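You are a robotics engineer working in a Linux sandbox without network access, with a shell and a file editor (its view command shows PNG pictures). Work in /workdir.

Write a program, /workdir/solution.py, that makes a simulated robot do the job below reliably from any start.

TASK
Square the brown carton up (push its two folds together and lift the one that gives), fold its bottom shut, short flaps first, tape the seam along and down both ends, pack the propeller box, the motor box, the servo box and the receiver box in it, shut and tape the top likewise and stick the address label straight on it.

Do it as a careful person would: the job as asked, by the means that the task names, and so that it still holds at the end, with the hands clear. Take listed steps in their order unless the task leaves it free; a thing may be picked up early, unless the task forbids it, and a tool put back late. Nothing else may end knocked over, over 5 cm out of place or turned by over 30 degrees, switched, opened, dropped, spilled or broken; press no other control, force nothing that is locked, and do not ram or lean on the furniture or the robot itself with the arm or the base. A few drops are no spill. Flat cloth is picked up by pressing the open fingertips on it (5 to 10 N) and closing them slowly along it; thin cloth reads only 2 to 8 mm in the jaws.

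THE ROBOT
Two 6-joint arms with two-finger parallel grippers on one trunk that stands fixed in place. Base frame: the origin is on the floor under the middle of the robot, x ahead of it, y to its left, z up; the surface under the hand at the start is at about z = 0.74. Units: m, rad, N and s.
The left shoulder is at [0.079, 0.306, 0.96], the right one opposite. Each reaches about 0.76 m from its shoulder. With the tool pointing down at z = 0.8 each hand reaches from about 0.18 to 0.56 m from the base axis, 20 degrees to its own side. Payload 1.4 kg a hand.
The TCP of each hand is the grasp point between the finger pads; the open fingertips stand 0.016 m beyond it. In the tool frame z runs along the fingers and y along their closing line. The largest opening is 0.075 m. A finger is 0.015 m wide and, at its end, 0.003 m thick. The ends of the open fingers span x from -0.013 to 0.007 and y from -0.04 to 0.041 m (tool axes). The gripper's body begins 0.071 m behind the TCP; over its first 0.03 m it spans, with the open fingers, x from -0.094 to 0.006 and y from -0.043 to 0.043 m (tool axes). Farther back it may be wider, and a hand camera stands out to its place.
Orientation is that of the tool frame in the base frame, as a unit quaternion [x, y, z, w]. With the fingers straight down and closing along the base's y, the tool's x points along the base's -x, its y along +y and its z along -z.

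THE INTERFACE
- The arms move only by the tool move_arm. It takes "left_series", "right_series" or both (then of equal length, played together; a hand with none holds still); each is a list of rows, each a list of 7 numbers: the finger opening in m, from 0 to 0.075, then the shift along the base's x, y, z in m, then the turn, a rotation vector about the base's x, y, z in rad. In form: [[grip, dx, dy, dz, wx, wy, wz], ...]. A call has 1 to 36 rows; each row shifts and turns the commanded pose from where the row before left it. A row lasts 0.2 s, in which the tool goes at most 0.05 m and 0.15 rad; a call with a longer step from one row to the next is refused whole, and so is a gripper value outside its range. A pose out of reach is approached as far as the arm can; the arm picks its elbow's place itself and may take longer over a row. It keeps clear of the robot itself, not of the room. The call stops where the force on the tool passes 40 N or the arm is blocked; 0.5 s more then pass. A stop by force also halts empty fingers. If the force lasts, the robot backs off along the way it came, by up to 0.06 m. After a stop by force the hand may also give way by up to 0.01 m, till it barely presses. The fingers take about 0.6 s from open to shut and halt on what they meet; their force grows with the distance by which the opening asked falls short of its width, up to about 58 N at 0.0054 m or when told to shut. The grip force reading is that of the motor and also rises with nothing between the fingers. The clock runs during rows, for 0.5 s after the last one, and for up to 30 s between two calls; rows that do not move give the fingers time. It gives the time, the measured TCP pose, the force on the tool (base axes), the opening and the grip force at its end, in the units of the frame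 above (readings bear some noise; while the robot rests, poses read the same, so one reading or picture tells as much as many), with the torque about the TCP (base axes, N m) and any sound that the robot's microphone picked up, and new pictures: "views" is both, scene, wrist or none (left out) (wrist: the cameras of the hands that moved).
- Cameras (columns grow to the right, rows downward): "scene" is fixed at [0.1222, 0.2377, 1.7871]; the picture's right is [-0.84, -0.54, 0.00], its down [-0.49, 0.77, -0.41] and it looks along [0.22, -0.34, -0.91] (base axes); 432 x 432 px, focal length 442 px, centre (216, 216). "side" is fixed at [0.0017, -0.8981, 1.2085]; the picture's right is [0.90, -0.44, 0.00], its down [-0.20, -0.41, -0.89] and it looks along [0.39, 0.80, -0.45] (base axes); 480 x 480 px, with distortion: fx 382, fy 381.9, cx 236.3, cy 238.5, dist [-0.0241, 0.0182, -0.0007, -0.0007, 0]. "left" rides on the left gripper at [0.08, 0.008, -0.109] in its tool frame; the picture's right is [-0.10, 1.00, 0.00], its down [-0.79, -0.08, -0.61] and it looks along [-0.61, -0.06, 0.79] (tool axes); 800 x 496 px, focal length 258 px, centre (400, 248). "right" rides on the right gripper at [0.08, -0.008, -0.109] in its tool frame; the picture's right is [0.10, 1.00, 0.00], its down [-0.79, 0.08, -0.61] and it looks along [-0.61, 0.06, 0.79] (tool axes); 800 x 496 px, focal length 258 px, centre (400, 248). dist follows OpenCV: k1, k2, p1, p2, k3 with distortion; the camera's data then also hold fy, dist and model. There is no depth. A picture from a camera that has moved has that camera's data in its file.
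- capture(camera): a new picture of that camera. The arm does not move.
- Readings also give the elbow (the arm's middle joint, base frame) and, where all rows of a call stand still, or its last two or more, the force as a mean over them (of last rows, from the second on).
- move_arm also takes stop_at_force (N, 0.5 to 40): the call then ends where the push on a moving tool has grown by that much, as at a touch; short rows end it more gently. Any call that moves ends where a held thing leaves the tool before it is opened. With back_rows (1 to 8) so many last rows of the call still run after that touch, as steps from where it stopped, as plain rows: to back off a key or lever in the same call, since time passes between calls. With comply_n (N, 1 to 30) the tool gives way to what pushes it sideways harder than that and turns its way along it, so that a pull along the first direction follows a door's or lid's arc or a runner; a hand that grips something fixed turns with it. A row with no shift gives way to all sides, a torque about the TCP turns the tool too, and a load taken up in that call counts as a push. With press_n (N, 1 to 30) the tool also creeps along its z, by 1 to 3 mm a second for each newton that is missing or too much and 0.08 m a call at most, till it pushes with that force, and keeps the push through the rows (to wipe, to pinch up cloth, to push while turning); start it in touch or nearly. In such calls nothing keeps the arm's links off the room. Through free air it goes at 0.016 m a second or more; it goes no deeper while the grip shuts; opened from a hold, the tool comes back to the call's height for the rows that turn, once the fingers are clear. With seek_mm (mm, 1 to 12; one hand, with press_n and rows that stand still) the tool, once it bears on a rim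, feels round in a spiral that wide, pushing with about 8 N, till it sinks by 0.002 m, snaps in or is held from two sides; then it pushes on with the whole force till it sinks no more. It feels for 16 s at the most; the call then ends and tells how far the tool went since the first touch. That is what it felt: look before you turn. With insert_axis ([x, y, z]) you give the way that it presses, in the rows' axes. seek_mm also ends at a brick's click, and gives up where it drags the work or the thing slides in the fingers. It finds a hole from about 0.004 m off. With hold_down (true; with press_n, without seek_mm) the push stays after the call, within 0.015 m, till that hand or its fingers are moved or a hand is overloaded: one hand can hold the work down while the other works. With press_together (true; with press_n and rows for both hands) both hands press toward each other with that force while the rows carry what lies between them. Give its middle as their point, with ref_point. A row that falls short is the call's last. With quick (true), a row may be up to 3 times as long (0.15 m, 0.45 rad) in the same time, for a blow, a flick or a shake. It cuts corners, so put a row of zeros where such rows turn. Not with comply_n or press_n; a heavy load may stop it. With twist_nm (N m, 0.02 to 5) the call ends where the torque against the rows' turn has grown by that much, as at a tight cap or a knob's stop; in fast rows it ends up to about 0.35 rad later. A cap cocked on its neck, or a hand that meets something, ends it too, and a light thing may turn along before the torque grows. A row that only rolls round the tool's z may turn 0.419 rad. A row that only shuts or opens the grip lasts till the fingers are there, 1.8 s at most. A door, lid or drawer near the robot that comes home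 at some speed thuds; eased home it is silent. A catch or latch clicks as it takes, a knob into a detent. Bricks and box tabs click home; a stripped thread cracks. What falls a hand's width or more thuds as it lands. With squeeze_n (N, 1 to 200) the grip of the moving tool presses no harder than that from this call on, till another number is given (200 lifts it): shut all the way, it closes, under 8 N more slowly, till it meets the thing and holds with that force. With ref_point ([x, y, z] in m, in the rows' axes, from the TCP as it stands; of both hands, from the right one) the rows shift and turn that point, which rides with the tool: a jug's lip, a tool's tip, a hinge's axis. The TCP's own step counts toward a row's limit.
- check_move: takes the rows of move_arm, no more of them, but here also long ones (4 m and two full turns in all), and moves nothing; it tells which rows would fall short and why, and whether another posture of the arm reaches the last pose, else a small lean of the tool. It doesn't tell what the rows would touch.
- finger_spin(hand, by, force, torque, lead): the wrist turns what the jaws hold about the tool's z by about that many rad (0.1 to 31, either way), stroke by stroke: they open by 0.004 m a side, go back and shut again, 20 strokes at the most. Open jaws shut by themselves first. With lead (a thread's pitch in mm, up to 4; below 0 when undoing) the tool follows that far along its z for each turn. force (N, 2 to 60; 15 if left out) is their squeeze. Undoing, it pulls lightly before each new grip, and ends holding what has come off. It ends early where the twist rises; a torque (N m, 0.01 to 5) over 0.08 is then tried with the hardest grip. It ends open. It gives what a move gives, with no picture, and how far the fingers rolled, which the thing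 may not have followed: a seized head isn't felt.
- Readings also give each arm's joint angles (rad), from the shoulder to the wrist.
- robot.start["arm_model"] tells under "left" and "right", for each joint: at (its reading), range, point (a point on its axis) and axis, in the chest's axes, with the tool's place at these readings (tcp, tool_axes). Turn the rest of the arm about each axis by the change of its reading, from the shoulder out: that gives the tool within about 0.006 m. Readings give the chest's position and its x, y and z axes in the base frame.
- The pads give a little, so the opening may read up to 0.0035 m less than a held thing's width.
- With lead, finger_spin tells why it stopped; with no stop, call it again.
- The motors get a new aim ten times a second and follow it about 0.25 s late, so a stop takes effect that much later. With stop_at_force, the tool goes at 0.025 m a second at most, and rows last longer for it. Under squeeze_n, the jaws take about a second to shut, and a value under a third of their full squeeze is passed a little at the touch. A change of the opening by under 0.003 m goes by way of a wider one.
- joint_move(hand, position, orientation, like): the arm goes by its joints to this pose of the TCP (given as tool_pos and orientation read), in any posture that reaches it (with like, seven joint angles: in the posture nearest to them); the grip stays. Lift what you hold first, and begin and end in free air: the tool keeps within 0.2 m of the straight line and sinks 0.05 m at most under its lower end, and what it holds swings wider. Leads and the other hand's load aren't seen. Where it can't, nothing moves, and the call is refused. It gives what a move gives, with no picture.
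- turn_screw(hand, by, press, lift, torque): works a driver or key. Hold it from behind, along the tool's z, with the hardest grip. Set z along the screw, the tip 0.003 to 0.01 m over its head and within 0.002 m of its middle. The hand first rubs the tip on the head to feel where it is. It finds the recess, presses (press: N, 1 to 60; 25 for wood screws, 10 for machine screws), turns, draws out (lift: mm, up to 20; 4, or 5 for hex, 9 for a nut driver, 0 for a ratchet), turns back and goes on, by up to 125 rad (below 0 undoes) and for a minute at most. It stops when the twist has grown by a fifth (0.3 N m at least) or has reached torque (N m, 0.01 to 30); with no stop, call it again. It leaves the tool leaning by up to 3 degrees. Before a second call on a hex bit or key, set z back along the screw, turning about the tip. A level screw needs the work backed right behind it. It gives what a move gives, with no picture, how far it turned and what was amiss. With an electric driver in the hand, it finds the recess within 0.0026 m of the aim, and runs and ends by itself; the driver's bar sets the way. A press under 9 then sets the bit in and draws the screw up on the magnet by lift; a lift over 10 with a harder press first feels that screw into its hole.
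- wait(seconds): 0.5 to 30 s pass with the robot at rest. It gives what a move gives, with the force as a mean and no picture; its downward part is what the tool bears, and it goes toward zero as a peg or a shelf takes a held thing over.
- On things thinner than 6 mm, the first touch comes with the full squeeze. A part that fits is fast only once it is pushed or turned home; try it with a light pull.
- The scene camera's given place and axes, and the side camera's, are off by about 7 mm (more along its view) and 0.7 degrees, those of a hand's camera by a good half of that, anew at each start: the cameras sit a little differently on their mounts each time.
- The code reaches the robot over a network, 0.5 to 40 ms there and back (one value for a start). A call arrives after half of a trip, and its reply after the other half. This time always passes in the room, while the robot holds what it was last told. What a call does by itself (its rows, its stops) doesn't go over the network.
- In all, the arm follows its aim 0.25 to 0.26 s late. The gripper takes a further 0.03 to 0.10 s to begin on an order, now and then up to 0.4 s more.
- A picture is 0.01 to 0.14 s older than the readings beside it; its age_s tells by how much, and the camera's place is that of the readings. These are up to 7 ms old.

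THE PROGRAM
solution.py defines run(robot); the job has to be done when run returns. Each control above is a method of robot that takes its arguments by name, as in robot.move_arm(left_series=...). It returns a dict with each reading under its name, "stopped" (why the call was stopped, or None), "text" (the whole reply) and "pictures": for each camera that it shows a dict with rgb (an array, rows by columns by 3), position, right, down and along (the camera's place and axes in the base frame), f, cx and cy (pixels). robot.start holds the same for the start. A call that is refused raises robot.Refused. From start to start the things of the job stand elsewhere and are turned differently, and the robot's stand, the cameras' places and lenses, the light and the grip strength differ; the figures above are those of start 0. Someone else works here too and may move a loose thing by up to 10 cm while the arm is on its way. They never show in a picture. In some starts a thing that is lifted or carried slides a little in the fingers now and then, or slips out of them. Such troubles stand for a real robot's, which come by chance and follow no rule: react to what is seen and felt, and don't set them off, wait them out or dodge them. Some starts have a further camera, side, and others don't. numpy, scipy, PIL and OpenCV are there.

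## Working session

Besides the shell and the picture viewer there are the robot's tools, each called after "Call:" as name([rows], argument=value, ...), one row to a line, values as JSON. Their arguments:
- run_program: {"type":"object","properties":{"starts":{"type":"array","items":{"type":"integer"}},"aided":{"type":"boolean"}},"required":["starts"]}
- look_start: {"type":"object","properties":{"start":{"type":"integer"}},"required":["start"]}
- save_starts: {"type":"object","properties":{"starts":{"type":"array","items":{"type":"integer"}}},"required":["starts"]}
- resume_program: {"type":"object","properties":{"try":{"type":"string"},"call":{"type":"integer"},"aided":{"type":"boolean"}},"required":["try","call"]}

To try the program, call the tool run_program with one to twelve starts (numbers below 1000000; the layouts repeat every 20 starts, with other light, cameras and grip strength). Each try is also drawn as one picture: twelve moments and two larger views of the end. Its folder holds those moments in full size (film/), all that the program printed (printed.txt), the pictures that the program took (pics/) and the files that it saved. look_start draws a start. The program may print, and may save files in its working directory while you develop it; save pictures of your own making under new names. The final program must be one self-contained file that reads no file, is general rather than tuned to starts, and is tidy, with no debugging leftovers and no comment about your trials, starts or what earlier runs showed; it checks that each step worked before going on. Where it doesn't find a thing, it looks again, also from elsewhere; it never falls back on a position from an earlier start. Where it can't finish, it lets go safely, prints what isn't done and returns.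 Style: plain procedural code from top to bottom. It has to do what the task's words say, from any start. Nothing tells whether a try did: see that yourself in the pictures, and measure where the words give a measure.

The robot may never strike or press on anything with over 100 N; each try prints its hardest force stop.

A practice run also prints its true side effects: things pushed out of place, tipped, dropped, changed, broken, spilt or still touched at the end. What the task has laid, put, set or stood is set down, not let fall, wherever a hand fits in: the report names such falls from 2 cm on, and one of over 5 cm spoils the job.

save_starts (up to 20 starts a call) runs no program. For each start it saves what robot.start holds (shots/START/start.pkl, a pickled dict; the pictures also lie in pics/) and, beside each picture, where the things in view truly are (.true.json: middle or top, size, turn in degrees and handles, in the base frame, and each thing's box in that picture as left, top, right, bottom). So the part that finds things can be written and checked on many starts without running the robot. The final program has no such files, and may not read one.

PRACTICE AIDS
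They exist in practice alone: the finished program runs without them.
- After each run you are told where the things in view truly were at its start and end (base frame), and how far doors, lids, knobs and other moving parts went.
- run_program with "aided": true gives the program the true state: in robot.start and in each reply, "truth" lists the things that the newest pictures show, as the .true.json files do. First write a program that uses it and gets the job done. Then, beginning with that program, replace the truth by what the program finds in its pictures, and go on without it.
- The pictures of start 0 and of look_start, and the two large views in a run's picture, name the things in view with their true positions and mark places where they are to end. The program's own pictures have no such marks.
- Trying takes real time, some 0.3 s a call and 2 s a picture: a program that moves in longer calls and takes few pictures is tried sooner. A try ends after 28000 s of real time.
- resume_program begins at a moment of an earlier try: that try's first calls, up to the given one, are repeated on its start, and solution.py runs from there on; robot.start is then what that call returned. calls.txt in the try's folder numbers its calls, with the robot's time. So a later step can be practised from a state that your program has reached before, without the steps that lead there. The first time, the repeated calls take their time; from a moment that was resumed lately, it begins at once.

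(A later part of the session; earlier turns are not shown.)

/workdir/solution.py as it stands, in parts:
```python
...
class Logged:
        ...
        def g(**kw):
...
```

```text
truly, at the start (base frame, m): brown carton middle [0.467, -0.09, 0.742], turned -109.0 degrees; propeller box middle [0.627, -0.215, 0.757], turned -105.0 degrees; brown carton inside top [0.424, -0.076, 0.828], turned -109.0 degrees; motor box middle [0.373, 0.153, 0.76], turned 88.0 degrees; servo box middle [0.468, 0.234, 0.758], turned -178.0 degrees; receiver box middle [0.479, 0.101, 0.753], turned 39.0 degrees; address label middle [0.668, 0.096, 0.815], turned -81.0 degrees; brown carton back bottom flap middle [0.323, -0.221, 0.752], turned to 0.0 degrees (shut 90.0, open 0.0); brown carton front bottom flap middle [0.378, -0.06, 0.742], turned to 0.0 degrees (shut 90.0, open 0.0); brown carton left bottom flap middle [0.393, -0.028, 0.749], turned to 0.0 degrees (shut 90.0, open 0.0); brown carton back wall middle [0.412, -0.251, 0.752], turned to 178.0 degrees (shut 90.0, open 0.0); brown carton left wall middle [0.478, -0.057, 0.749], turned to 2.0 degrees (shut 90.0, open 0.0); brown carton back top flap middle [0.5, -0.282, 0.752], turned to 0.0 degrees (shut 90.0, open 0.0); brown carton front top flap middle [0.555, -0.121, 0.742], turned to 0.0 degrees (shut 90.0, open 0.0); brown carton left top flap middle [0.563, -0.086, 0.749], turned to 0.0 degrees (shut 90.0, open 0.0); red tape gun middle [0.357, -0.515, 0.769], turned -2.0 degrees
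truly, at the end (base frame, m): brown carton middle [0.477, -0.129, 0.792], turned -65.0 degrees; address label middle [0.439, -0.151, 0.845], turned -155.0 degrees; red tape gun middle [0.351, -0.463, 0.769], turned 19.0 degrees; brown carton right top flap middle [0.432, -0.24, 0.839], turned to 90.0 degrees (shut 90.0, open 0.0); brown carton right wall middle [0.451, -0.279, 0.792], turned to 87.9 degrees (shut 90.0, open 0.0); brown carton back wall middle [0.323, -0.207, 0.792], turned to 92.1 degrees (shut 90.0, open 0.0); brown carton back top flap middle [0.362, -0.189, 0.843], turned to 89.9 degrees (shut 90.0, open 0.0); folded t-shirt middle [0.113, -0.827, 0.769], turned 169.0 degrees; brown carton front top flap middle [0.438, -0.147, 0.843], turned to 90.3 degrees (shut 90.0, open 0.0); folded t-shirt middle [0.122, -0.832, 0.749], turned 166.0 degrees; brown carton left top flap middle [0.368, -0.096, 0.839], turned to 90.0 degrees (shut 90.0, open 0.0)
truly, parts that move: brown carton back bottom flap turns from 90 (shut) to 0 (open) degrees: 0 at the start, 0 to 90.4 on the way, 90 at the end; brown carton front bottom flap turns from 90 (shut) to 0 (open) degrees: 0 at the start, 0 to 90.4 on the way, 90 at the end; brown carton left bottom flap turns from 90 (shut) to 0 (open) degrees: 0 at the start, -21.7 to 151.3 on the way, 89.8 at the end; brown carton back wall turns from 90 (shut) to 0 (open) degrees: 178 at the start, 45 to 178 on the way, 92.1 at the end; brown carton left wall turns from 90 (shut) to 0 (open) degrees: 2 at the start, 2 to 135 on the way, 87.9 at the end; brown carton back top flap turns from 90 (shut) to 0 (open) degrees: 0 at the start, -0.7 to 90.3 on the way, 89.9 at the end; brown carton front top flap turns from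 90 (shut) to 0 (open) degrees: 0 at the start, -1.5 to 90.3 on the way, 90.3 at the end; brown carton left top flap turns from 90 (shut) to 0 (open) degrees: 0 at the start, 0 to 95.1 on the way, 90 at the end
end: call 784 t 1266.6 wall 2048 mid 0.400 -0.168 0.052 yaw -65 tilt 90 BT=90 FB=90 FT=90 LT=90 LW=88 RT=90

start 204: the program ran to its end; ended at 1210 s after 768 calls; force stops 0; side effects: none; picture: runs/081_start204/film.png
truly, at the start (base frame, m): brown carton middle [0.309, -0.138, 0.742], turned -98.0 degrees; propeller box middle [0.517, -0.166, 0.757], turned -112.0 degrees; brown carton inside top [0.265, -0.132, 0.828], turned -98.0 degrees; motor box middle [0.308, 0.058, 0.76], turned -105.0 degrees; servo box middle [0.384, 0.044, 0.758], turned -103.0 degrees; receiver box middle [0.338, 0.188, 0.753], turned -91.0 degrees; address label middle [0.549, 0.084, 0.815], turned -116.0 degrees; brown carton left wall middle [0.314, -0.103, 0.749], turned to 2.0 degrees (shut 90.0, open 0.0); brown carton left bottom flap middle [0.225, -0.091, 0.749], turned to 0.0 degrees (shut 90.0, open 0.0); brown carton front bottom flap middle [0.216, -0.125, 0.742], turned to 0.0 degrees (shut 90.0, open 0.0); brown carton left top flap middle [0.403, -0.115, 0.749], turned to 0.0 degrees (shut 90.0, open 0.0); brown carton front top flap middle [0.402, -0.151, 0.742], turned to 0.0 degrees (shut 90.0, open 0.0); brown carton back wall middle [0.286, -0.306, 0.752], turned to 178.0 degrees (shut 90.0, open 0.0); brown carton back bottom flap middle [0.193, -0.293, 0.752], turned to 0.0 degrees (shut 90.0, open 0.0); brown carton back top flap middle [0.379, -0.319, 0.752], turned to 0.0 degrees (shut 90.0, open 0.0); red tape gun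 middle [0.305, -0.488, 0.769], turned -23.0 degrees
truly, at the end (base frame, m): brown carton middle [0.463, -0.143, 0.792], turned -64.0 degrees; address label middle [0.425, -0.165, 0.845], turned -154.0 degrees; red tape gun middle [0.248, -0.461, 0.769], turned 20.0 degrees; brown carton right top flap middle [0.42, -0.255, 0.839], turned to 89.9 degrees (shut 90.0, open 0.0); brown carton right wall middle [0.44, -0.293, 0.792], turned to 87.9 degrees (shut 90.0, open 0.0); brown carton back top flap middle [0.349, -0.205, 0.843], turned to 89.9 degrees (shut 90.0, open 0.0); brown carton back wall middle [0.31, -0.224, 0.792], turned to 92.1 degrees (shut 90.0, open 0.0); brown carton back bottom flap middle [0.349, -0.205, 0.742], turned to 90.0 degrees (shut 90.0, open 0.0); brown carton front top flap middle [0.424, -0.161, 0.843], turned to 90.2 degrees (shut 90.0, open 0.0); brown carton left top flap middle [0.353, -0.112, 0.839], turned to 89.9 degrees (shut 90.0, open 0.0); brown carton front bottom flap middle [0.424, -0.161, 0.742], turned to 90.0 degrees (shut 90.0, open 0.0)
truly, parts that move: brown carton left wall turns from 90 (shut) to 0 (open) degrees: 2 at the start, 2 to 135 on the way, 87.9 at the end; brown carton left bottom flap turns from 90 (shut) to 0 (open) degrees: 0 at the start, -21.7 to 152.2 on the way, 89.8 at the end; brown carton front bottom flap turns from 90 (shut) to 0 (open) degrees: 0 at the start, -1.5 to 90.3 on the way, 90 at the end; brown carton left top flap turns from 90 (shut) to 0 (open) degrees: 0 at the start, 0 to 97.9 on the way, 89.9 at the end; brown carton front top flap turns from 90 (shut) to 0 (open) degrees: 0 at the start, -1.5 to 90.3 on the way, 90.2 at the end; brown carton back wall turns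 from 90 (shut) to 0 (open) degrees: 178 at the start, 45 to 178 on the way, 92.1 at the end; brown carton back bottom flap turns from 90 (shut) to 0 (open) degrees: 0 at the start, -0.3 to 90.3 on the way, 90 at the end; brown carton back top flap turns from 90 (shut) to 0 (open) degrees: 0 at the start, -0.2 to 90.3 on the way, 89.9 at the end
end: call 768 t 1209.8 wall 2001 mid 0.387 -0.183 0.052 yaw -64 tilt 90 BB=90 BT=90 FB=90 FT=90 LT=90 LW=88 RT=90

start 205: the program ran to its end; ended at 1209 s after 745 calls; force stops 0; side effects: none; picture: runs/081_start205/film.png
truly, at the start (base frame, m): brown carton middle [0.337, -0.112, 0.742], turned -91.0 degrees; propeller box middle [0.527, -0.215, 0.757], turned -105.0 degrees; brown carton inside top [0.292, -0.111, 0.828], turned -91.0 degrees; motor box middle [0.33, 0.063, 0.76], turned -108.0 degrees; servo box middle [0.4, 0.243, 0.758], turned -6.0 degrees; receiver box middle [0.415, 0.123, 0.753], turned 101.0 degrees; address label middle [0.551, 0.176, 0.815], turned -120.0 degrees; brown carton left wall middle [0.337, -0.076, 0.749], turned to 2.0 degrees (shut 90.0, open 0.0); brown carton left bottom flap middle [0.247, -0.076, 0.749], turned to 0.0 degrees (shut 90.0, open 0.0); brown carton front bottom flap middle [0.243, -0.111, 0.742], turned to 0.0 degrees (shut 90.0, open 0.0); brown carton left top flap middle [0.427, -0.077, 0.749], turned to 0.0 degrees (shut 90.0, open 0.0); brown carton front top flap middle [0.43, -0.113, 0.742], turned to 0.0 degrees (shut 90.0, open 0.0); brown carton back wall middle [0.335, -0.281, 0.752], turned to 178.0 degrees (shut 90.0, open 0.0); brown carton back bottom flap middle [0.241, -0.281, 0.752], turned to 0.0 degrees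 (shut 90.0, open 0.0); brown carton back top flap middle [0.429, -0.282, 0.752], turned to 0.0 degrees (shut 90.0, open 0.0); label feeder middle [0.573, 0.163, 0.777], turned -120.0 degrees
truly, at the end (base frame, m): brown carton middle [0.473, -0.134, 0.792], turned -64.0 degrees; address label middle [0.434, -0.154, 0.845], turned -154.0 degrees; red tape gun middle [0.285, -0.56, 0.769], turned -1.0 degrees; brown carton right top flap middle [0.429, -0.246, 0.839], turned to 90.0 degrees (shut 90.0, open 0.0); brown carton right wall middle [0.449, -0.285, 0.792], turned to 87.8 degrees (shut 90.0, open 0.0); brown carton back wall middle [0.32, -0.216, 0.792], turned to 92.2 degrees (shut 90.0, open 0.0); brown carton back top flap middle [0.358, -0.197, 0.843], turned to 89.8 degrees (shut 90.0, open 0.0); brown carton front top flap middle [0.434, -0.153, 0.843], turned to 90.2 degrees (shut 90.0, open 0.0); brown carton left top flap middle [0.363, -0.103, 0.839], turned to 90.0 degrees (shut 90.0, open 0.0); washing basket middle [0.394, -0.852, 0.775], turned 167.0 degrees; brown carton front bottom flap middle [0.434, -0.153, 0.742], turned to 90.0 degrees (shut 90.0, open 0.0); label feeder middle [0.573, 0.163, 0.777], turned -120.0 degrees
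truly, parts that move: brown carton left wall turns from 90 (shut) to 0 (open) degrees: 2 at the start, 2 to 135 on the way, 87.8 at the end; brown carton left bottom flap turns from 90 (shut) to 0 (open) degrees: 0 at the start, -21 to 149.9 on the way, 89.8 at the end; brown carton front bottom flap turns from 90 (shut) to 0 (open) degrees: 0 at the start, -1.5 to 90.3 on the way, 90 at the end; brown carton left top flap turns from 90 (shut) to 0 (open) degrees: 0 at the start, 0 to 95.4 on the way, 90 at the end; brown carton front top flap turns from 90 (shut) to 0 (open) degrees: 0 at the start, -1.8 to 90.3 on the way, 90.2 at the end; brown carton back wall turns from 90 (shut) to 0 (open) degrees: 178 at the start, 45 to 178 on the way, 92.2 at the end; brown carton back bottom flap turns from 90 (shut) to 0 (open) degrees: 0 at the start, -0.4 to 90.3 on the way, 90 at the end; brown carton back top flap turns from 90 (shut) to 0 (open) degrees: 0 at the start, -0.1 to 90.3 on the way, 89.8 at the end
end: call 745 t 1208.3 wall 2030 mid 0.396 -0.175 0.052 yaw -64 tilt 90 BT=90 FB=90 FT=90 LT=90 LW=88 RT=90

start 206: the program ran to its end; ended at 1219 s after 760 calls; force stops 0; side effects: none; picture: runs/081_start206/film.png
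truly, at the start (base frame, m): brown carton middle [0.466, -0.095, 0.742], turned -99.0 degrees; propeller box middle [0.627, -0.215, 0.757], turned -105.0 degrees; brown carton inside top [0.422, -0.088, 0.828], turned -99.0 degrees; motor box middle [0.452, 0.133, 0.76], turned 12.0 degrees; servo box middle [0.387, 0.27, 0.758], turned -98.0 degrees; receiver box middle [0.49, 0.239, 0.753], turned 149.0 degrees; address label middle [0.643, 0.128, 0.815], turned -92.0 degrees; red tape gun middle [0.411, -0.451, 0.769], turned -25.0 degrees; brown carton right bottom flap middle [0.344, -0.283, 0.745], turned to -0.0 degrees (shut 90.0, open 0.0); brown carton back bottom flap middle [0.346, -0.248, 0.752], turned to 0.0 degrees (shut 90.0, open 0.0); brown carton right wall middle [0.433, -0.297, 0.745], turned to 2.0 degrees (shut 90.0, open 0.0); brown carton back wall middle [0.439, -0.262, 0.752], turned to 178.0 degrees (shut 90.0, open 0.0); brown carton right top flap middle [0.522, -0.311, 0.745], turned to -0.0 degrees (shut 90.0, open 0.0); brown carton back top flap middle [0.531, -0.277, 0.752], turned to 0.0 degrees (shut 90.0, open 0.0); folded t-shirt middle [0.113, -0.827, 0.769], turned 169.0 degrees; folded t-shirt middle [0.122, -0.832, 0.749], turned 166.0 degrees
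truly, at the end (base frame, m): brown carton middle [0.483, -0.138, 0.792], turned -65.0 degrees; address label middle [0.44, -0.161, 0.845], turned -155.0 degrees; red tape gun middle [0.315, -0.547, 0.769], turned 10.0 degrees; brown carton right top flap middle [0.437, -0.249, 0.839], turned to 90.0 degrees (shut 90.0, open 0.0); brown carton right wall middle [0.457, -0.288, 0.792], turned to 87.7 degrees (shut 90.0, open 0.0); brown carton back wall middle [0.328, -0.217, 0.792], turned to 92.3 degrees (shut 90.0, open 0.0); brown carton back top flap middle [0.367, -0.199, 0.843], turned to 89.9 degrees (shut 90.0, open 0.0); folded t-shirt middle [0.113, -0.827, 0.769], turned 169.0 degrees; brown carton front top flap middle [0.443, -0.156, 0.843], turned to 90.3 degrees (shut 90.0, open 0.0); folded t-shirt middle [0.122, -0.832, 0.749], turned 166.0 degrees; brown carton left top flap middle [0.373, -0.105, 0.839], turned to 90.0 degrees (shut 90.0, open 0.0)
truly, parts that move: brown carton right bottom flap turns from 90 (shut) to 0 (open) degrees: -0 at the start, -1.9 to 148.1 on the way, 89.8 at the end; brown carton back bottom flap turns from 90 (shut) to 0 (open) degrees: 0 at the start, 0 to 90.3 on the way, 90 at the end; brown carton right wall turns from 90 (shut) to 0 (open) degrees: 2 at the start, 2 to 135 on the way, 87.7 at the end; brown carton back wall turns from 90 (shut) to 0 (open) degrees: 178 at the start, 45 to 178 on the way, 92.3 at the end; brown carton right top flap turns from 90 (shut) to 0 (open) degrees: -0 at the start, -0 to 129.8 on the way, 90 at the end; brown carton back top flap turns from 90 (shut) to 0 (open) degrees: 0 at the start, -1.3 to 90.3 on the way, 89.9 at the end; brown carton left bottom flap turns from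 90 (shut) to 0 (open) degrees: 0 at the start, -20.9 to 150.2 on the way, 89.8 at the end; brown carton front bottom flap turns from 90 (shut) to 0 (open) degrees: 0 at the start, 0 to 90.3 on the way, 90 at the end
end: call 760 t 1218.3 wall 2038 mid 0.405 -0.177 0.052 yaw -65 tilt 90 BT=90 FT=90 LT=90 LW=88 RT=90

start 207: the program ran to its end; ended at 1249 s after 785 calls; force stops 0; side effects: none; picture: runs/081_start207/film.png
truly, at the start (base frame, m): brown carton middle [0.351, -0.088, 0.742], turned -103.0 degrees; propeller box middle [0.527, -0.215, 0.757], turned -105.0 degrees; brown carton inside top [0.307, -0.079, 0.828], turned -103.0 degrees; motor box middle [0.418, 0.087, 0.76], turned 64.0 degrees; servo box middle [0.278, 0.229, 0.758], turned 13.0 degrees; receiver box middle [0.435, 0.237, 0.753], turned 56.0 degrees; address label middle [0.531, 0.143, 0.815], turned -103.0 degrees; brown carton left wall middle [0.359, -0.054, 0.749], turned to 2.0 degrees (shut 90.0, open 0.0); brown carton front bottom flap middle [0.259, -0.068, 0.742], turned to 0.0 degrees (shut 90.0, open 0.0); brown carton left bottom flap middle [0.271, -0.034, 0.749], turned to 0.0 degrees (shut 90.0, open 0.0); brown carton back wall middle [0.314, -0.254, 0.752], turned to 178.0 degrees (shut 90.0, open 0.0); brown carton left top flap middle [0.446, -0.074, 0.749], turned to 0.0 degrees (shut 90.0, open 0.0); brown carton front top flap middle [0.443, -0.109, 0.742], turned to 0.0 degrees (shut 90.0, open 0.0); brown carton back bottom flap middle [0.222, -0.234, 0.752], turned to 0.0 degrees (shut 90.0, open 0.0); brown carton back top flap middle [0.405, -0.275, 0.752], turned to 0.0 degrees (shut 90.0, open 0.0); label feeder middle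 [0.557, 0.137, 0.777], turned -103.0 degrees
truly, at the end (base frame, m): brown carton middle [0.483, -0.135, 0.792], turned -64.0 degrees; address label middle [0.447, -0.158, 0.845], turned -154.0 degrees; red tape gun middle [0.281, -0.538, 0.769], turned -1.0 degrees; brown carton right top flap middle [0.439, -0.247, 0.839], turned to 90.0 degrees (shut 90.0, open 0.0); brown carton right wall middle [0.459, -0.286, 0.792], turned to 87.8 degrees (shut 90.0, open 0.0); brown carton back wall middle [0.329, -0.216, 0.792], turned to 92.2 degrees (shut 90.0, open 0.0); brown carton back top flap middle [0.368, -0.198, 0.843], turned to 89.9 degrees (shut 90.0, open 0.0); brown carton front top flap middle [0.444, -0.154, 0.843], turned to 90.3 degrees (shut 90.0, open 0.0); brown carton left top flap middle [0.373, -0.104, 0.839], turned to 90.0 degrees (shut 90.0, open 0.0); washing basket middle [0.394, -0.852, 0.775], turned 167.0 degrees
truly, parts that move: brown carton left wall turns from 90 (shut) to 0 (open) degrees: 2 at the start, 2 to 135 on the way, 87.8 at the end; brown carton front bottom flap turns from 90 (shut) to 0 (open) degrees: 0 at the start, -1.5 to 90.4 on the way, 90 at the end; brown carton left bottom flap turns from 90 (shut) to 0 (open) degrees: 0 at the start, -20.9 to 153.6 on the way, 89.8 at the end; brown carton back wall turns from 90 (shut) to 0 (open) degrees: 178 at the start, 45 to 178 on the way, 92.2 at the end; brown carton left top flap turns from 90 (shut) to 0 (open) degrees: 0 at the start, 0 to 102.1 on the way, 90 at the end; brown carton front top flap turns from 90 (shut) to 0 (open) degrees: 0 at the start, -1.5 to 90.3 on the way, 90.3 at the end; brown carton back bottom flap turns from 90 (shut) to 0 (open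) degrees: 0 at the start, -1.2 to 90.3 on the way, 90 at the end; brown carton back top flap turns from 90 (shut) to 0 (open) degrees: 0 at the start, -1.2 to 90.3 on the way, 89.9 at the end
end: call 785 t 1249.0 wall 2092 mid 0.406 -0.175 0.052 yaw -64 tilt 90 BT=90 FT=90 LT=90 LW=88 RT=90

start 208: the program ran to its end; ended at 1216 s after 774 calls; force stops 0; side effects: none; picture: runs/081_start208/film.png
truly, at the start (base frame, m): brown carton middle [0.351, -0.056, 0.742], turned -99.0 degrees; propeller box middle [0.506, -0.287, 0.757], turned 75.0 degrees; brown carton inside top [0.307, -0.05, 0.828], turned -99.0 degrees; motor box middle [0.358, 0.148, 0.76], turned 3.0 degrees; servo box middle [0.315, 0.269, 0.758], turned -63.0 degrees; receiver box middle [0.422, 0.234, 0.753], turned 88.0 degrees; address label middle [0.544, 0.153, 0.815], turned -71.0 degrees; brown carton left wall middle [0.356, -0.022, 0.749], turned to 2.0 degrees (shut 90.0, open 0.0); brown carton front bottom flap middle [0.258, -0.042, 0.742], turned to 0.0 degrees (shut 90.0, open 0.0); brown carton left bottom flap middle [0.267, -0.008, 0.749], turned to 0.0 degrees (shut 90.0, open 0.0); brown carton left top flap middle [0.445, -0.035, 0.749], turned to 0.0 degrees (shut 90.0, open 0.0); brown carton front top flap middle [0.444, -0.07, 0.742], turned to 0.0 degrees (shut 90.0, open 0.0); brown carton back wall middle [0.325, -0.224, 0.752], turned to 178.0 degrees (shut 90.0, open 0.0); brown carton back bottom flap middle [0.232, -0.21, 0.752], turned to 0.0 degrees (shut 90.0, open 0.0); brown carton back top flap middle [0.418, -0.238, 0.752], turned to 0.0 degrees (shut 90.0, open 0.0); brown carton right wall middle [0.32, -0.259,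 0.745], turned to 2.0 degrees (shut 90.0, open 0.0)
truly, at the end (base frame, m): brown carton middle [0.468, -0.117, 0.792], turned -63.0 degrees; address label middle [0.43, -0.136, 0.845], turned -155.0 degrees; red tape gun middle [0.274, -0.522, 0.769], turned 0.0 degrees; brown carton right top flap middle [0.426, -0.23, 0.839], turned to 89.9 degrees (shut 90.0, open 0.0); brown carton right wall middle [0.447, -0.268, 0.792], turned to 87.7 degrees (shut 90.0, open 0.0); brown carton back wall middle [0.316, -0.202, 0.792], turned to 92.3 degrees (shut 90.0, open 0.0); brown carton back top flap middle [0.355, -0.182, 0.843], turned to 89.9 degrees (shut 90.0, open 0.0); washing basket middle [0.394, -0.802, 0.775], turned 167.0 degrees; folded t-shirt middle [0.013, -0.777, 0.769], turned 169.0 degrees; brown carton front top flap middle [0.43, -0.137, 0.843], turned to 90.2 degrees (shut 90.0, open 0.0); folded t-shirt middle [0.022, -0.782, 0.749], turned 166.0 degrees; label feeder middle [0.568, 0.162, 0.777], turned -71.0 degrees; brown carton left top flap middle [0.358, -0.089, 0.839], turned to 89.9 degrees (shut 90.0, open 0.0)
truly, parts that move: brown carton left wall turns from 90 (shut) to 0 (open) degrees: 2 at the start, 2 to 135 on the way, 87.7 at the end; brown carton front bottom flap turns from 90 (shut) to 0 (open) degrees: 0 at the start, -1.5 to 90.3 on the way, 90 at the end; brown carton left bottom flap turns from 90 (shut) to 0 (open) degrees: 0 at the start, -21.1 to 151.2 on the way, 89.8 at the end; brown carton left top flap turns from 90 (shut) to 0 (open) degrees: 0 at the start, 0 to 95.9 on the way, 89.9 at the end; brown carton front top flap turns from 90 (shut) to 0 (open) degrees: 0 at the start, -1.3 to 90.3 on the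 way, 90.2 at the end; brown carton back wall turns from 90 (shut) to 0 (open) degrees: 178 at the start, 45 to 178 on the way, 92.3 at the end; brown carton back bottom flap turns from 90 (shut) to 0 (open) degrees: 0 at the start, -0.8 to 90.3 on the way, 90 at the end; brown carton back top flap turns from 90 (shut) to 0 (open) degrees: 0 at the start, -1.4 to 90.3 on the way, 89.9 at the end
end: call 774 t 1215.2 wall 2036 mid 0.392 -0.160 0.052 yaw -63 tilt 90 BT=90 FT=90 LT=90 LW=88 RT=90

start 209: the program ran to its end; ended at 1196 s after 751 calls; force stops 0; side effects: none; picture: runs/081_start209/film.png
truly, at the start (base frame, m): brown carton middle [0.351, -0.138, 0.742], turned -103.0 degrees; propeller box middle [0.527, -0.265, 0.757], turned -105.0 degrees; brown carton inside top [0.307, -0.129, 0.828], turned -103.0 degrees; motor box middle [0.307, 0.159, 0.76], turned -92.0 degrees; servo box middle [0.42, 0.175, 0.758], turned 164.0 degrees; receiver box middle [0.417, 0.083, 0.753], turned -35.0 degrees; address label middle [0.531, 0.093, 0.815], turned -103.0 degrees; brown carton front bottom flap middle [0.259, -0.118, 0.742], turned to 0.0 degrees (shut 90.0, open 0.0); brown carton back bottom flap middle [0.222, -0.284, 0.752], turned to 0.0 degrees (shut 90.0, open 0.0); brown carton left bottom flap middle [0.271, -0.084, 0.749], turned to 0.0 degrees (shut 90.0, open 0.0); brown carton back wall middle [0.314, -0.304, 0.752], turned to 178.0 degrees (shut 90.0, open 0.0); brown carton left wall middle [0.359, -0.104, 0.749], turned to 2.0 degrees (shut 90.0, open 0.0); label feeder middle [0.557, 0.087, 0.777], turned -103.0 degrees; brown carton front top flap middle [0.443, -0.159, 0.742], turned to 0.0 degrees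 (shut 90.0, open 0.0); brown carton back top flap middle [0.405, -0.325, 0.752], turned to 0.0 degrees (shut 90.0, open 0.0); brown carton left top flap middle [0.446, -0.124, 0.749], turned to 0.0 degrees (shut 90.0, open 0.0)
truly, at the end (base frame, m): brown carton middle [0.482, -0.132, 0.792], turned -64.0 degrees; address label middle [0.444, -0.154, 0.845], turned -153.0 degrees; red tape gun middle [0.292, -0.608, 0.769], turned -2.0 degrees; brown carton right top flap middle [0.439, -0.245, 0.839], turned to 90.0 degrees (shut 90.0, open 0.0); brown carton right wall middle [0.459, -0.283, 0.792], turned to 87.9 degrees (shut 90.0, open 0.0); brown carton back wall middle [0.329, -0.215, 0.792], turned to 92.1 degrees (shut 90.0, open 0.0); brown carton back top flap middle [0.367, -0.196, 0.843], turned to 89.9 degrees (shut 90.0, open 0.0); brown carton back bottom flap middle [0.367, -0.196, 0.742], turned to 90.0 degrees (shut 90.0, open 0.0); brown carton front top flap middle [0.443, -0.152, 0.843], turned to 90.3 degrees (shut 90.0, open 0.0); brown carton left top flap middle [0.372, -0.102, 0.839], turned to 90.0 degrees (shut 90.0, open 0.0)
truly, parts that move: brown carton front bottom flap turns from 90 (shut) to 0 (open) degrees: 0 at the start, -1.5 to 90.4 on the way, 90 at the end; brown carton back bottom flap turns from 90 (shut) to 0 (open) degrees: 0 at the start, -1 to 90.3 on the way, 90 at the end; brown carton left bottom flap turns from 90 (shut) to 0 (open) degrees: 0 at the start, -21 to 151.3 on the way, 89.8 at the end; brown carton back wall turns from 90 (shut) to 0 (open) degrees: 178 at the start, 45 to 178 on the way, 92.1 at the end; brown carton left wall turns from 90 (shut) to 0 (open) degrees: 2 at the start, 2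 to 135 on the way, 87.9 at the end; brown carton front top flap turns from 90 (shut) to 0 (open) degrees: 0 at the start, -1.8 to 90.3 on the way, 90.3 at the end; brown carton back top flap turns from 90 (shut) to 0 (open) degrees: 0 at the start, -0.5 to 90.3 on the way, 89.9 at the end; brown carton left top flap turns from 90 (shut) to 0 (open) degrees: 0 at the start, 0 to 96 on the way, 90 at the end
end: call 751 t 1195.7 wall 1986 mid 0.405 -0.173 0.052 yaw -64 tilt 90 BB=90 BT=90 FB=90 FT=90 LT=90 LW=88 RT=90

start 210: the program ran to its end; ended at 1194 s after 740 calls; force stops 0; side effects: none; picture: runs/081_start210/film.png
truly, at the start (base frame, m): brown carton middle [0.422, -0.099, 0.742], turned -108.0 degrees; propeller box middle [0.577, -0.215, 0.757], turned -105.0 degrees; brown carton inside top [0.38, -0.085, 0.828], turned -108.0 degrees; motor box middle [0.362, 0.115, 0.76], turned 8.0 degrees; servo box middle [0.414, 0.247, 0.758], turned 129.0 degrees; receiver box middle [0.487, 0.118, 0.753], turned 122.0 degrees; address label middle [0.629, 0.135, 0.815], turned -130.0 degrees; brown carton front bottom flap middle [0.333, -0.07, 0.742], turned to 0.0 degrees (shut 90.0, open 0.0); brown carton back bottom flap middle [0.279, -0.231, 0.752], turned to 0.0 degrees (shut 90.0, open 0.0); brown carton left bottom flap middle [0.348, -0.038, 0.749], turned to 0.0 degrees (shut 90.0, open 0.0); brown carton back wall middle [0.368, -0.26, 0.752], turned to 178.0 degrees (shut 90.0, open 0.0); brown carton right bottom flap middle [0.272, -0.265, 0.745], turned to -0.0 degrees (shut 90.0, open 0.0); brown carton left wall middle [0.433, -0.066, 0.749], turned to 2.0 degrees (shut 90.0, open 0.0); brown carton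 front top flap middle [0.511, -0.129, 0.742], turned to 0.0 degrees (shut 90.0, open 0.0); brown carton back top flap middle [0.457, -0.29, 0.752], turned to 0.0 degrees (shut 90.0, open 0.0); brown carton left top flap middle [0.518, -0.094, 0.749], turned to 0.0 degrees (shut 90.0, open 0.0)
truly, at the end (base frame, m): brown carton middle [0.475, -0.126, 0.792], turned -65.0 degrees; address label middle [0.437, -0.149, 0.845], turned -155.0 degrees; red tape gun middle [0.272, -0.487, 0.769], turned 31.0 degrees; brown carton right top flap middle [0.431, -0.237, 0.839], turned to 90.0 degrees (shut 90.0, open 0.0); brown carton right wall middle [0.45, -0.276, 0.792], turned to 87.9 degrees (shut 90.0, open 0.0); brown carton back wall middle [0.321, -0.205, 0.792], turned to 92.1 degrees (shut 90.0, open 0.0); brown carton back top flap middle [0.36, -0.187, 0.843], turned to 89.9 degrees (shut 90.0, open 0.0); brown carton front top flap middle [0.436, -0.144, 0.843], turned to 90.3 degrees (shut 90.0, open 0.0); folded t-shirt middle [0.063, -0.827, 0.769], turned 169.0 degrees; brown carton left top flap middle [0.366, -0.094, 0.839], turned to 90.0 degrees (shut 90.0, open 0.0); folded t-shirt middle [0.072, -0.832, 0.749], turned 166.0 degrees
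truly, parts that move: brown carton front bottom flap turns from 90 (shut) to 0 (open) degrees: 0 at the start, -1.5 to 90.3 on the way, 90 at the end; brown carton back bottom flap turns from 90 (shut) to 0 (open) degrees: 0 at the start, -0.8 to 90.3 on the way, 90 at the end; brown carton left bottom flap turns from 90 (shut) to 0 (open) degrees: 0 at the start, -21.6 to 151.6 on the way, 89.8 at the end; brown carton back wall turns from 90 (shut) to 0 (open) degrees: 178 at the start, 45 to 178 on the way, 92.1 at the end; brown carton right bottom flap turns from 90 (shut) to 0 (open) degrees: -0 at the start, -1.4 to 148.1 on the way, 89.8 at the end; brown carton left wall turns from 90 (shut) to 0 (open) degrees: 2 at the start, 2 to 135 on the way, 87.9 at the end; brown carton front top flap turns from 90 (shut) to 0 (open) degrees: 0 at the start, -1.5 to 90.3 on the way, 90.3 at the end; brown carton back top flap turns from 90 (shut) to 0 (open) degrees: 0 at the start, -1 to 90.3 on the way, 89.9 at the end
end: call 740 t 1193.1 wall 1916 mid 0.398 -0.165 0.052 yaw -65 tilt 90 BT=90 FB=90 FT=90 LT=90 LW=88 RT=90

start 211: the program ran to its end; ended at 1227 s after 763 calls; force stops 0; side effects: none; picture: runs/081_start211/film.png
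truly, at the start (base frame, m): brown carton middle [0.333, -0.047, 0.742], turned -107.0 degrees; propeller box middle [0.477, -0.165, 0.757], turned -105.0 degrees; brown carton inside top [0.29, -0.034, 0.828], turned -107.0 degrees; motor box middle [0.233, 0.183, 0.76], turned -108.0 degrees; servo box middle [0.314, 0.253, 0.758], turned 67.0 degrees; receiver box middle [0.345, 0.146, 0.753], turned 84.0 degrees; address label middle [0.514, 0.22, 0.815], turned -121.0 degrees; brown carton front bottom flap middle [0.243, -0.019, 0.742], turned to 0.0 degrees (shut 90.0, open 0.0); brown carton left bottom flap middle [0.257, 0.013, 0.749], turned to 0.0 degrees (shut 90.0, open 0.0); brown carton left wall middle [0.343, -0.014, 0.749], turned to 2.0 degrees (shut 90.0, open 0.0); brown carton back bottom flap middle [0.193, -0.182, 0.752], turned to 0.0 degrees (shut 90.0, open 0.0); brown carton back wall middle [0.283, -0.209, 0.752], turned to 178.0 degrees (shut 90.0, open 0.0); brown carton left top flap middle [0.429, -0.04, 0.749], turned to 0.0 degrees (shut 90.0, open 0.0); brown carton front top flap middle [0.422, -0.075, 0.742], turned to 0.0 degrees (shut 90.0, open 0.0); brown carton back top flap middle [0.372, -0.237, 0.752], turned to 0.0 degrees (shut 90.0, open 0.0); label feeder middle [0.537, 0.206, 0.777], turned -121.0 degrees
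truly, at the end (base frame, m): brown carton middle [0.467, -0.104, 0.792], turned -63.0 degrees; address label middle [0.426, -0.123, 0.845], turned -153.0 degrees; red tape gun middle [0.272, -0.524, 0.769], turned -1.0 degrees; brown carton right top flap middle [0.425, -0.217, 0.839], turned to 89.9 degrees (shut 90.0, open 0.0); brown carton right wall middle [0.446, -0.255, 0.792], turned to 87.8 degrees (shut 90.0, open 0.0); brown carton back wall middle [0.315, -0.189, 0.792], turned to 92.2 degrees (shut 90.0, open 0.0); brown carton back top flap middle [0.354, -0.169, 0.843], turned to 89.9 degrees (shut 90.0, open 0.0); washing basket middle [0.344, -0.802, 0.775], turned 167.0 degrees; label feeder middle [0.537, 0.206, 0.777], turned -121.0 degrees; brown carton back bottom flap middle [0.354, -0.169, 0.742], turned to 90.0 degrees (shut 90.0, open 0.0); brown carton front top flap middle [0.429, -0.124, 0.843], turned to 90.2 degrees (shut 90.0, open 0.0)
truly, parts that move: brown carton front bottom flap turns from 90 (shut) to 0 (open) degrees: 0 at the start, -1.5 to 90.3 on the way, 90 at the end; brown carton left bottom flap turns from 90 (shut) to 0 (open) degrees: 0 at the start, -20.6 to 151.5 on the way, 89.8 at the end; brown carton left wall turns from 90 (shut) to 0 (open) degrees: 2 at the start, 2 to 135 on the way, 87.8 at the end; brown carton back bottom flap turns from 90 (shut) to 0 (open) degrees: 0 at the start, -0.9 to 90.3 on the way, 90 at the end; brown carton back wall turns from 90 (shut) to 0 (open) degrees: 178 at the start, 45 to 178 on the way, 92.2 at the end; brown carton left top flap turns from 90 (shut) to 0 (open) degrees: 0 at the start, 0 to 98.7 on the way, 89.9 at the end; brown carton front top flap turns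 from 90 (shut) to 0 (open) degrees: 0 at the start, -1.4 to 90.3 on the way, 90.2 at the end; brown carton back top flap turns from 90 (shut) to 0 (open) degrees: 0 at the start, -0.2 to 90.3 on the way, 89.9 at the end
end: call 763 t 1226.9 wall 1965 mid 0.391 -0.146 0.052 yaw -63 tilt 90 BT=90 FT=90 LT=90 LW=88 RT=90
```

```bash
cd /workdir/dev; ls ../runs/081_start202 | grep -v "^p[0-9]"; ls ../runs/081_start202/film; ls ../runs/081_start202/pics | tail -4; python3 -c "
import cv2;print(cv2.imread('../runs/081_start202/film.png').shape)"; ./G 081_start202 683 700 | cut -c1-150 | head -30
```

```text
calls.txt
film
film.png
log.pkl
log.txt
pics
printed.txt
solution.py
00_0s.png
01_93s.png
02_287s.png
03_448s.png
04_603s.png
05_837s.png
06_902s.png
07_965s.png
08_1084s.png
09_1158s.png
10_1221s.png
11_1221s.png
797_scene.json
797_scene.png
798_side.json
798_side.png
(1000, 1280, 3)
#683 t=1096 roll<tape_off R e=1,4,-7 a=1 F=-1,1,-6 g=22.0  !['snap']
  > roll (0.1235, 0.168, 90, 70, 0, 0.06) [0.002 0.197 0.17 ] [-0.009  0.    -0.003]
#684 t=1104 travel<hover R e=4,-1,2 a=1 F=-1,-0,2 g=0.0 
#685 t=1105 travel<hover R e=170,25,55 a=62 F=0,0,0 g=0.0  STOP row 1 (right hand): the held thing left the tool
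Trouble: stopped in row 1 (right hand): the held thing left the tool; the commanded pose is now the measured one
  > TROUBLE stopped in row 1 (right hand): the held thing left the tool; the commanded pose is now the measured one @ play<travel<hover<put<put_away<t
  > show trouble mid 0.390 -0.135 0.052 yaw -64 tilt 90 BB=90 BT=90 FT=90 RT=90
#688 t=1106 withdraw<back_off L e=0,-1,0 a=0 F=-0,0,-2 g=0.0 
#689 t=1107 withdraw<back_off L e=0,-0,1 a=0 F=-1,-0,-2 g=14.9 
#690 t=1109 withdraw<back_off L e=3,-0,1 a=1 F=-1,-1,-2 g=14.9 
#691 t=1110 withdraw<back_off R e=0,0,0 a=0 F=0,-1,-1 g=0.0 
#692 t=1111 withdraw<back_off R e=0,0,0 a=0 F=-1,-2,0 g=15.0 
#693 t=1112 withdraw<back_off R e=4,-2,2 a=1 F=-0,0,-0 g=15.0 
#694 t=1113 travel<park L e=-5,-7,-0 a=2 F=1,1,0 g=14.9 
#695 t=1117 travel<park R e=5,-1,1 a=1 F=-2,2,-1 g=15.0 
#696 t=1118 rest<back_off L e=-1,-2,-0 a=1 F=-0,-1,-1 g=14.9 
#697 t=1119 rest<back_off R e=-0,-0,-0 a=1 F=2,-2,1 g=15.0 
#698 t=1122 travel<see_carton L e=1,5,-3 a=2 F=-3,2,-2 g=14.9 
#699 t=1125 travel<see_carton R e=-0,3,2 a=2 F=0,1,1 g=15.0 
```

View /workdir/runs/081_start202/film.png

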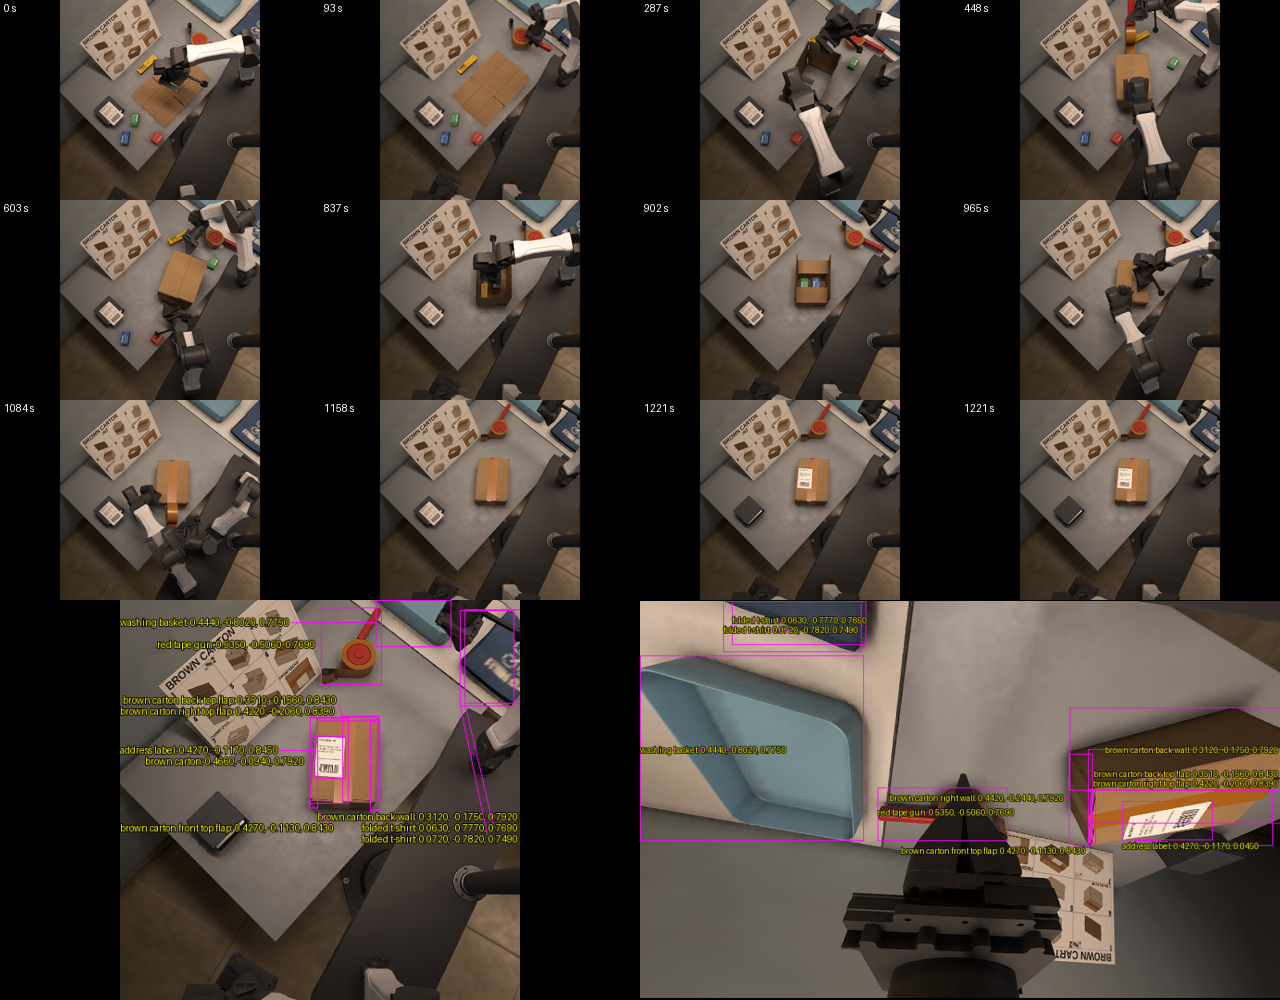

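```bash
cd /workdir/dev; python3 build.py final; cp ../solution.py ../tmp/final.py; sed -n 1,14p ../solution.py; cat > t_lint.py <<'E'
import ast,collections,builtins
src=open('/workdir/solution.py').read(); t=ast.parse(src)
use=collections.Counter(n.id for n in ast.walk(t) if isinstance(n,ast.Name) and isinstance(n.ctx,ast.Load))
top=[]
for n in t.body:
    if isinstance(n,(ast.FunctionDef,ast.ClassDef)): top.append(n.name)
    elif isinstance(n,ast.Assign): top+=[m.id for x in n.targets for m in ast.walk(x) if isinstance(m,ast.Name)]
    elif isinstance(n,(ast.Import,ast.ImportFrom)): top+=[a.asname or a.name for a in n.names]
print('unused',[n for n in top if not use[n]],'twice',[n for n,c in collections.Counter(top).items() if c>1])
for f in t.body:
    if isinstance(f,ast.FunctionDef):
        ld={n.id for n in ast.walk(f) if isinstance(n,ast.Name) and isinstance(n.ctx,ast.Load)}
        st={n.id for n in ast.walk(f) if isinstance(n,ast.Name) and isinstance(n.ctx,ast.Store)}|{a.arg for a in ast.walk(f) if isinstance(a,ast.arg)}|{g.name for g in ast.walk(f) if isinstance(g,(ast.FunctionDef,ast.ExceptHandler)) and g is not f and g.name}
        u=st-ld-{'_'}; m=ld-st-set(top)-set(dir(builtins))
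        if u or m: print(f.name,'unused',u,'undefined',m)
import re
keys=collections.Counter(re.findall(r'S\["(\w+)"\]',src)); print([k for k,c in keys.items() if c<2])
print(collections.Counter(len(l)//10*10 for l in src.splitlines() if len(l)>=120))
E
python3 t_lint.py; grep -n "DBG\|#" ../solution.py | cut -c1-150
```

```text
2342 lines
import numpy as np
import cv2
from scipy.spatial.transform import Rotation

TABLE = 0.74
OPEN = 0.075
HANDS = ("left", "right")
X, Y, Z = np.eye(3)
DEGREE = np.pi / 180
S = {}


def unit(v):
    v = np.asarray(v, float)
unused ['on_plane', 'run'] twice []
[]
Counter({120: 41, 130: 32, 140: 24, 150: 12, 160: 4, 170: 1})
118:# Cameras
209:# Moving
368:# Finding a free way
522:# Fitting outlines to pictures
526:# Each colour's hue and its leeway in degrees, its least saturation, and the mix of red, green and blue that sets it off.
710:# Calibrating on the flat carton
888:# Finding the things
1138:# Picking up and putting down
1438:# Opening and turning the carton
1666:# Folding the flaps
1781:# Taping
1965:# Packing
2011:# The label
2130:# The job
```

```bash
cd /workdir/dev; awk 'length>140 && !/DBG/{print FILENAME":"FNR":"$0}' core.py cam.py body.py motion.py plan.py fit.py survey.py see.py carry.py handle.py flaps.py tape.py pack.py label.py main.py; grep -n -A6 "def on_plane" cam.py; grep -l on_plane *.py | tr '\n' ' '; grep -n -A16 "^def begin" *.py | cut -d- -f3- | head -24
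```

```text
cam.py:8:    return dict(rgb=picture["rgb"], smooth=cv2.GaussianBlur(picture["rgb"].astype(np.float32), (0, 0), 0.6), T=pose(picture["position"], u @ vt),
cam.py:9:                f=picture["f"], fy=picture.get("fy", picture["f"]), c=np.array([picture["cx"], picture["cy"]]) - 0.5, dist=picture.get("dist"))
motion.py:54:    S.update(robot=robot, reading=robot.start, error={h: np.zeros(9) for h in HANDS}, grey={}, world={}, things={}, held={}, guesses=[], heard="")
plan.py:7:FINGER = np.array([[-0.0025, 0.002, 0.009, 0.008], [-0.005, 0.004, -0.005, 0.011], [-0.003, 0.006, -0.022, 0.011], [-0.022, 0.006, -0.024, 0.012],
plan.py:8:                   *[[x, 0.01, -0.043, 0.012] for x in (-0.004, -0.022, -0.04)], *[[x, 0.008, -0.062, 0.014] for x in np.linspace(-0.085, -0.004, 5)]])
plan.py:9:PALM = np.array([*[[x, y, -0.08, 0.021] for x in (-0.06, -0.03) for y in (-0.025, 0, 0.025)], *[[-0.0445, 0, z, 0.033] for z in (-0.11, -0.14, -0.17)],
fit.py:19:    c = c[(c[:, 1] > 0.8 * np.median(c[:, 1])) & (np.abs(np.log(c[:, 0] * c[:, 2] / c[:, 1] ** 2)) < 0.2) & (np.log(c[:, 0] / c[:, 2]) > -0.1)]
fit.py:32:            like = ramp(u, 0.08, 0.16) * ramp(w, 0.08, 0.18) * ramp(w - u, -0.25, -0.1) * ramp(w - 2 * u, 0.45, 0.25) * ramp(level, 0.06, 0.11)
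fit.py:42:            like = ramp(np.abs((np.degrees(np.arctan2(w, u)) - hue + 180) % 360 - 180), 1.5 * leeway, leeway) * ramp(strength, 0.8 * least, 1.2 * least)
fit.py:181:    y, C, tally = fit_outline(scene, np.r_[x, np.zeros(6 * len(views))], np.r_[spread, np.ravel(slack)], views, (12, 8, 6, 4, 3, 2, 2), colour)
see.py:23:    return np.vstack([box_faces((-0.1535, HANDLE - 0.0098, -0.013), (-0.026, HANDLE + 0.0098, 0.013)), [[hub, *rim[k:k + 3]] for k in range(0, 24, 2)]])
see.py:47:        return [block(T, (-0.034, -0.06, 0), (0.088, 0.06, LABEL_HEIGHT)), block(T, (-0.057, -0.038, LABEL_HEIGHT - 0.002), (0, 0.038, LABEL_HEIGHT))]
see.py:117:    parts = cv2.connectedComponents(cv2.morphologyEx(((seen_as > 0.3) | (near < 0.01)).astype(np.uint8), cv2.MORPH_OPEN, np.ones((5, 5))))[1]
see.py:174:    for part, value, scale in ((x[:3], place, 1), (x[3:4], shear, DEGREE), (x[4:8], upper, DEGREE), (x[8:12], lower, DEGREE), (x[12:], lying, 1)):
see.py:210:        card, table, paper = (tint(view, colour)[..., 1][paint(view, carton_faces(x)) > view["hidden"]].sum() for colour in ("brown", "table", "white"))
carry.py:47:    return holds("right", name, T, size, *[[v] for v in WORK_GRIP] * (name == "gun"), room=0.14 if later else 0.06, also=[carton, beam_and(0.02)] * later)
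carry.py:57:    """The room that a thing has to leave free: that kept for the carton and the hands and, unless it is the gun, for taking and working the gun."""
carry.py:68:    """Poses on the table where a thing is clear of everything and, if it is to stay, of the room kept for the carton, the handiest first."""
carry.py:78:        cost = far / 3 - np.minimum(clear, 0.05) - np.minimum(inside[keep], 0.03) + 0.02 * np.linalg.norm(spots[keep] - S["things"][name][0][:3, 3], axis=1)
carry.py:271:                    puts = abs(hold[2]) <= most and holds(hand, name, goal, size, hold[:1] * (name == "gun"), hold[1:2], (0,) if name == "gun" else (0, 8, -8))
handle.py:33:    """Pitch each hand as little as keeps it in reach and clear of things at these beds and angles, and its aim off the stand as it pushes."""
handle.py:54:        poses.append((bearing("left", left, -push * B[:3, 1] - 2 * Z * (not np.ravel(lifts)[0])), bearing("right", right, push * B[:3, 1] + Z * (angle > 5), OUTER)))
handle.py:74:    heights = np.array([fingertip(measured("left"))[2] - TABLE + 0.0035, 0 if angle else apply(measured("right"), OUTER)[2] - TABLE + height])
handle.py:135:    push_folds([(B, a, push, 0) for a, push in ((8, 20), (12, 16), (20, 12)) if a > angle] + [(B, reached, 11 - reached / 15, 0)], heights, lead, 0.06)
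handle.py:143:    push_folds([(moved(part), max(a, reached), push, 0.012) for part, a, push in ((0, 62, 4), (0.5, 70, 3), (1, 80, 2))], heights, lead, 0.06)
handle.py:172:        poses = [(bearing("left", pose(L[:3, 3] + lead[0], turn(twist) @ L[:3, :3]), -force * a), bearing("right", shifted(R, lead[1]), force * a))
handle.py:218:        go_both(*[[shifted(pinch_pose(h, frame(*(start + t * (goal - start))), top, off, bent), lead[h]) for t, off, bent in steps] for h in HANDS], **options)
tape.py:15:    shift, share, _ = fit_shape([look("right", False)], "red", lambda x: apply(measured("right") @ inv(grip), hub + x), np.zeros(3), [0.006] * 3)
tape.py:96:        return [np.concatenate(part) for part in zip(*[balls(hand, joints(hand, to_read(hand, T))[0], 0.022 * (hand == "right")) for T in poses])]
tape.py:103:        steps = [(y, up, 0, low, 8) for y in (0.08, 0.1, END, END + 0.016)] + [(END, up, 90, low, 0, 0.026), (END, up - 0.024, 90, low, 0, 0.004),
tape.py:104:                                                                             (END, up - 0.03, 90, low, 8), (END, up - TAIL, 90, low, 8), (END, up - TAIL, 90, low, 0, 0.004)]
tape.py:112:                         0.1 * (min(joints("left", held(*at))[1] for at in ((0, 18), (0.04,))) - 0.03), (from_beam(rolling[0]) - rolling[1]).min() + (low == 36)]
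tape.py:126:    require(any(roll(F, (END + beyond, up, 0, low, 7, -0.002))[2] < level - 0.008 for beyond in (-0.008, 0, 0.008, 0.016, 0.024)), "the roller does not leave the top")
tape.py:146:    """How much of this line, on a face with this normal, differs in colour from the card on both sides, or None if the views show too little."""
label.py:30:        poses = [joints("left", tab_pose(at, axes(skew, 65, roll), x, z)) for at in (L, label_place()) for x, z in ((-0.05, 0), (0, 0), *PEEL[-2:])]
main.py:18:    work = np.array([np.interp(first[0], [0.31, 0.33, 0.44, 0.54], [0.373, 0.39, 0.39, 0.49]), np.clip(first[1], -0.155, -0.125), 32 * DEGREE])
main.py:28:        S["zones"] += [patch(at["tipped"], 0.136, END), patch((at["tipped"] + at["work"]) / 2, 0.11, END), patch(along(at["tipped"], 0.15), 0.06, 0.03)]
main.py:30:        S["zones"] += [patch(place, 0.136, END) for place in (at["lying"], (at["lying"] + at["stood"]) / 2)] + [patch(at["stood"], 0.1, END)]
main.py:61:    for names, near in ((["gun"], (0.05, -0.32, 0)), (["propeller box"], (0.19, 0, 0)), (["motor box", "servo box", "receiver box", "label"], (0.02, 0.34, 0))):
main.py:164:    S["reading"] = S["robot"].joint_move(hand=hand, position=T[:3, 3].tolist(), orientation=Rotation.from_matrix(T[:3, :3]).as_quat().tolist(),
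22:def on_plane(view, pixels, height):
23-    n = (np.asarray(pixels, float) - view["c"]) / [view["f"], view["fy"]]
24-    rays = np.concatenate([n, np.ones(n.shape[:-1] + (1,))], -1) @ view["T"][:3, :3].T
25-    return view["T"][:3, 3] + rays * ((height - view["T"][2, 3]) / np.minimum(rays[..., 2:], -1e-3))
26-
27-
28-def sample(image, pixels):
cam.py motion.py:53:def begin(robot):
    S.update(robot=robot, reading=robot.start, error={h: np.zeros(9) for h in HANDS}, grey={}, world={}, things={}, held={}, guesses=[], heard="")
    S.update(packed=[], strips=[], missed=set(), slid=set(), tries=0)
    S["load"] = {h: NO_LOAD for h in HANDS}
    S["sent"] = {h: as_read(h) for h in HANDS}
    S["grip"] = {h: min(OPEN, gap(h)) for h in HANDS}
    S["mount"] = {h: inv(as_read(h)) @ view_of(robot.start["pictures"][h])["T"] for h in HANDS}
    S["mount"].update({c: view_of(p)["T"] for c, p in robot.start["pictures"].items() if c not in HANDS})


def line(A, B, speed=0.2, spin=0.62):
    """The poses, one a row, that lead from A to B."""
    d, a = apart(A, B)
    n = max(1, int(np.ceil(max(d / (0.2 * speed), a / (0.2 * spin)) - 1e-6)))
    return [blend(A, B, (i + 1) / n) for i in range(n)]
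```

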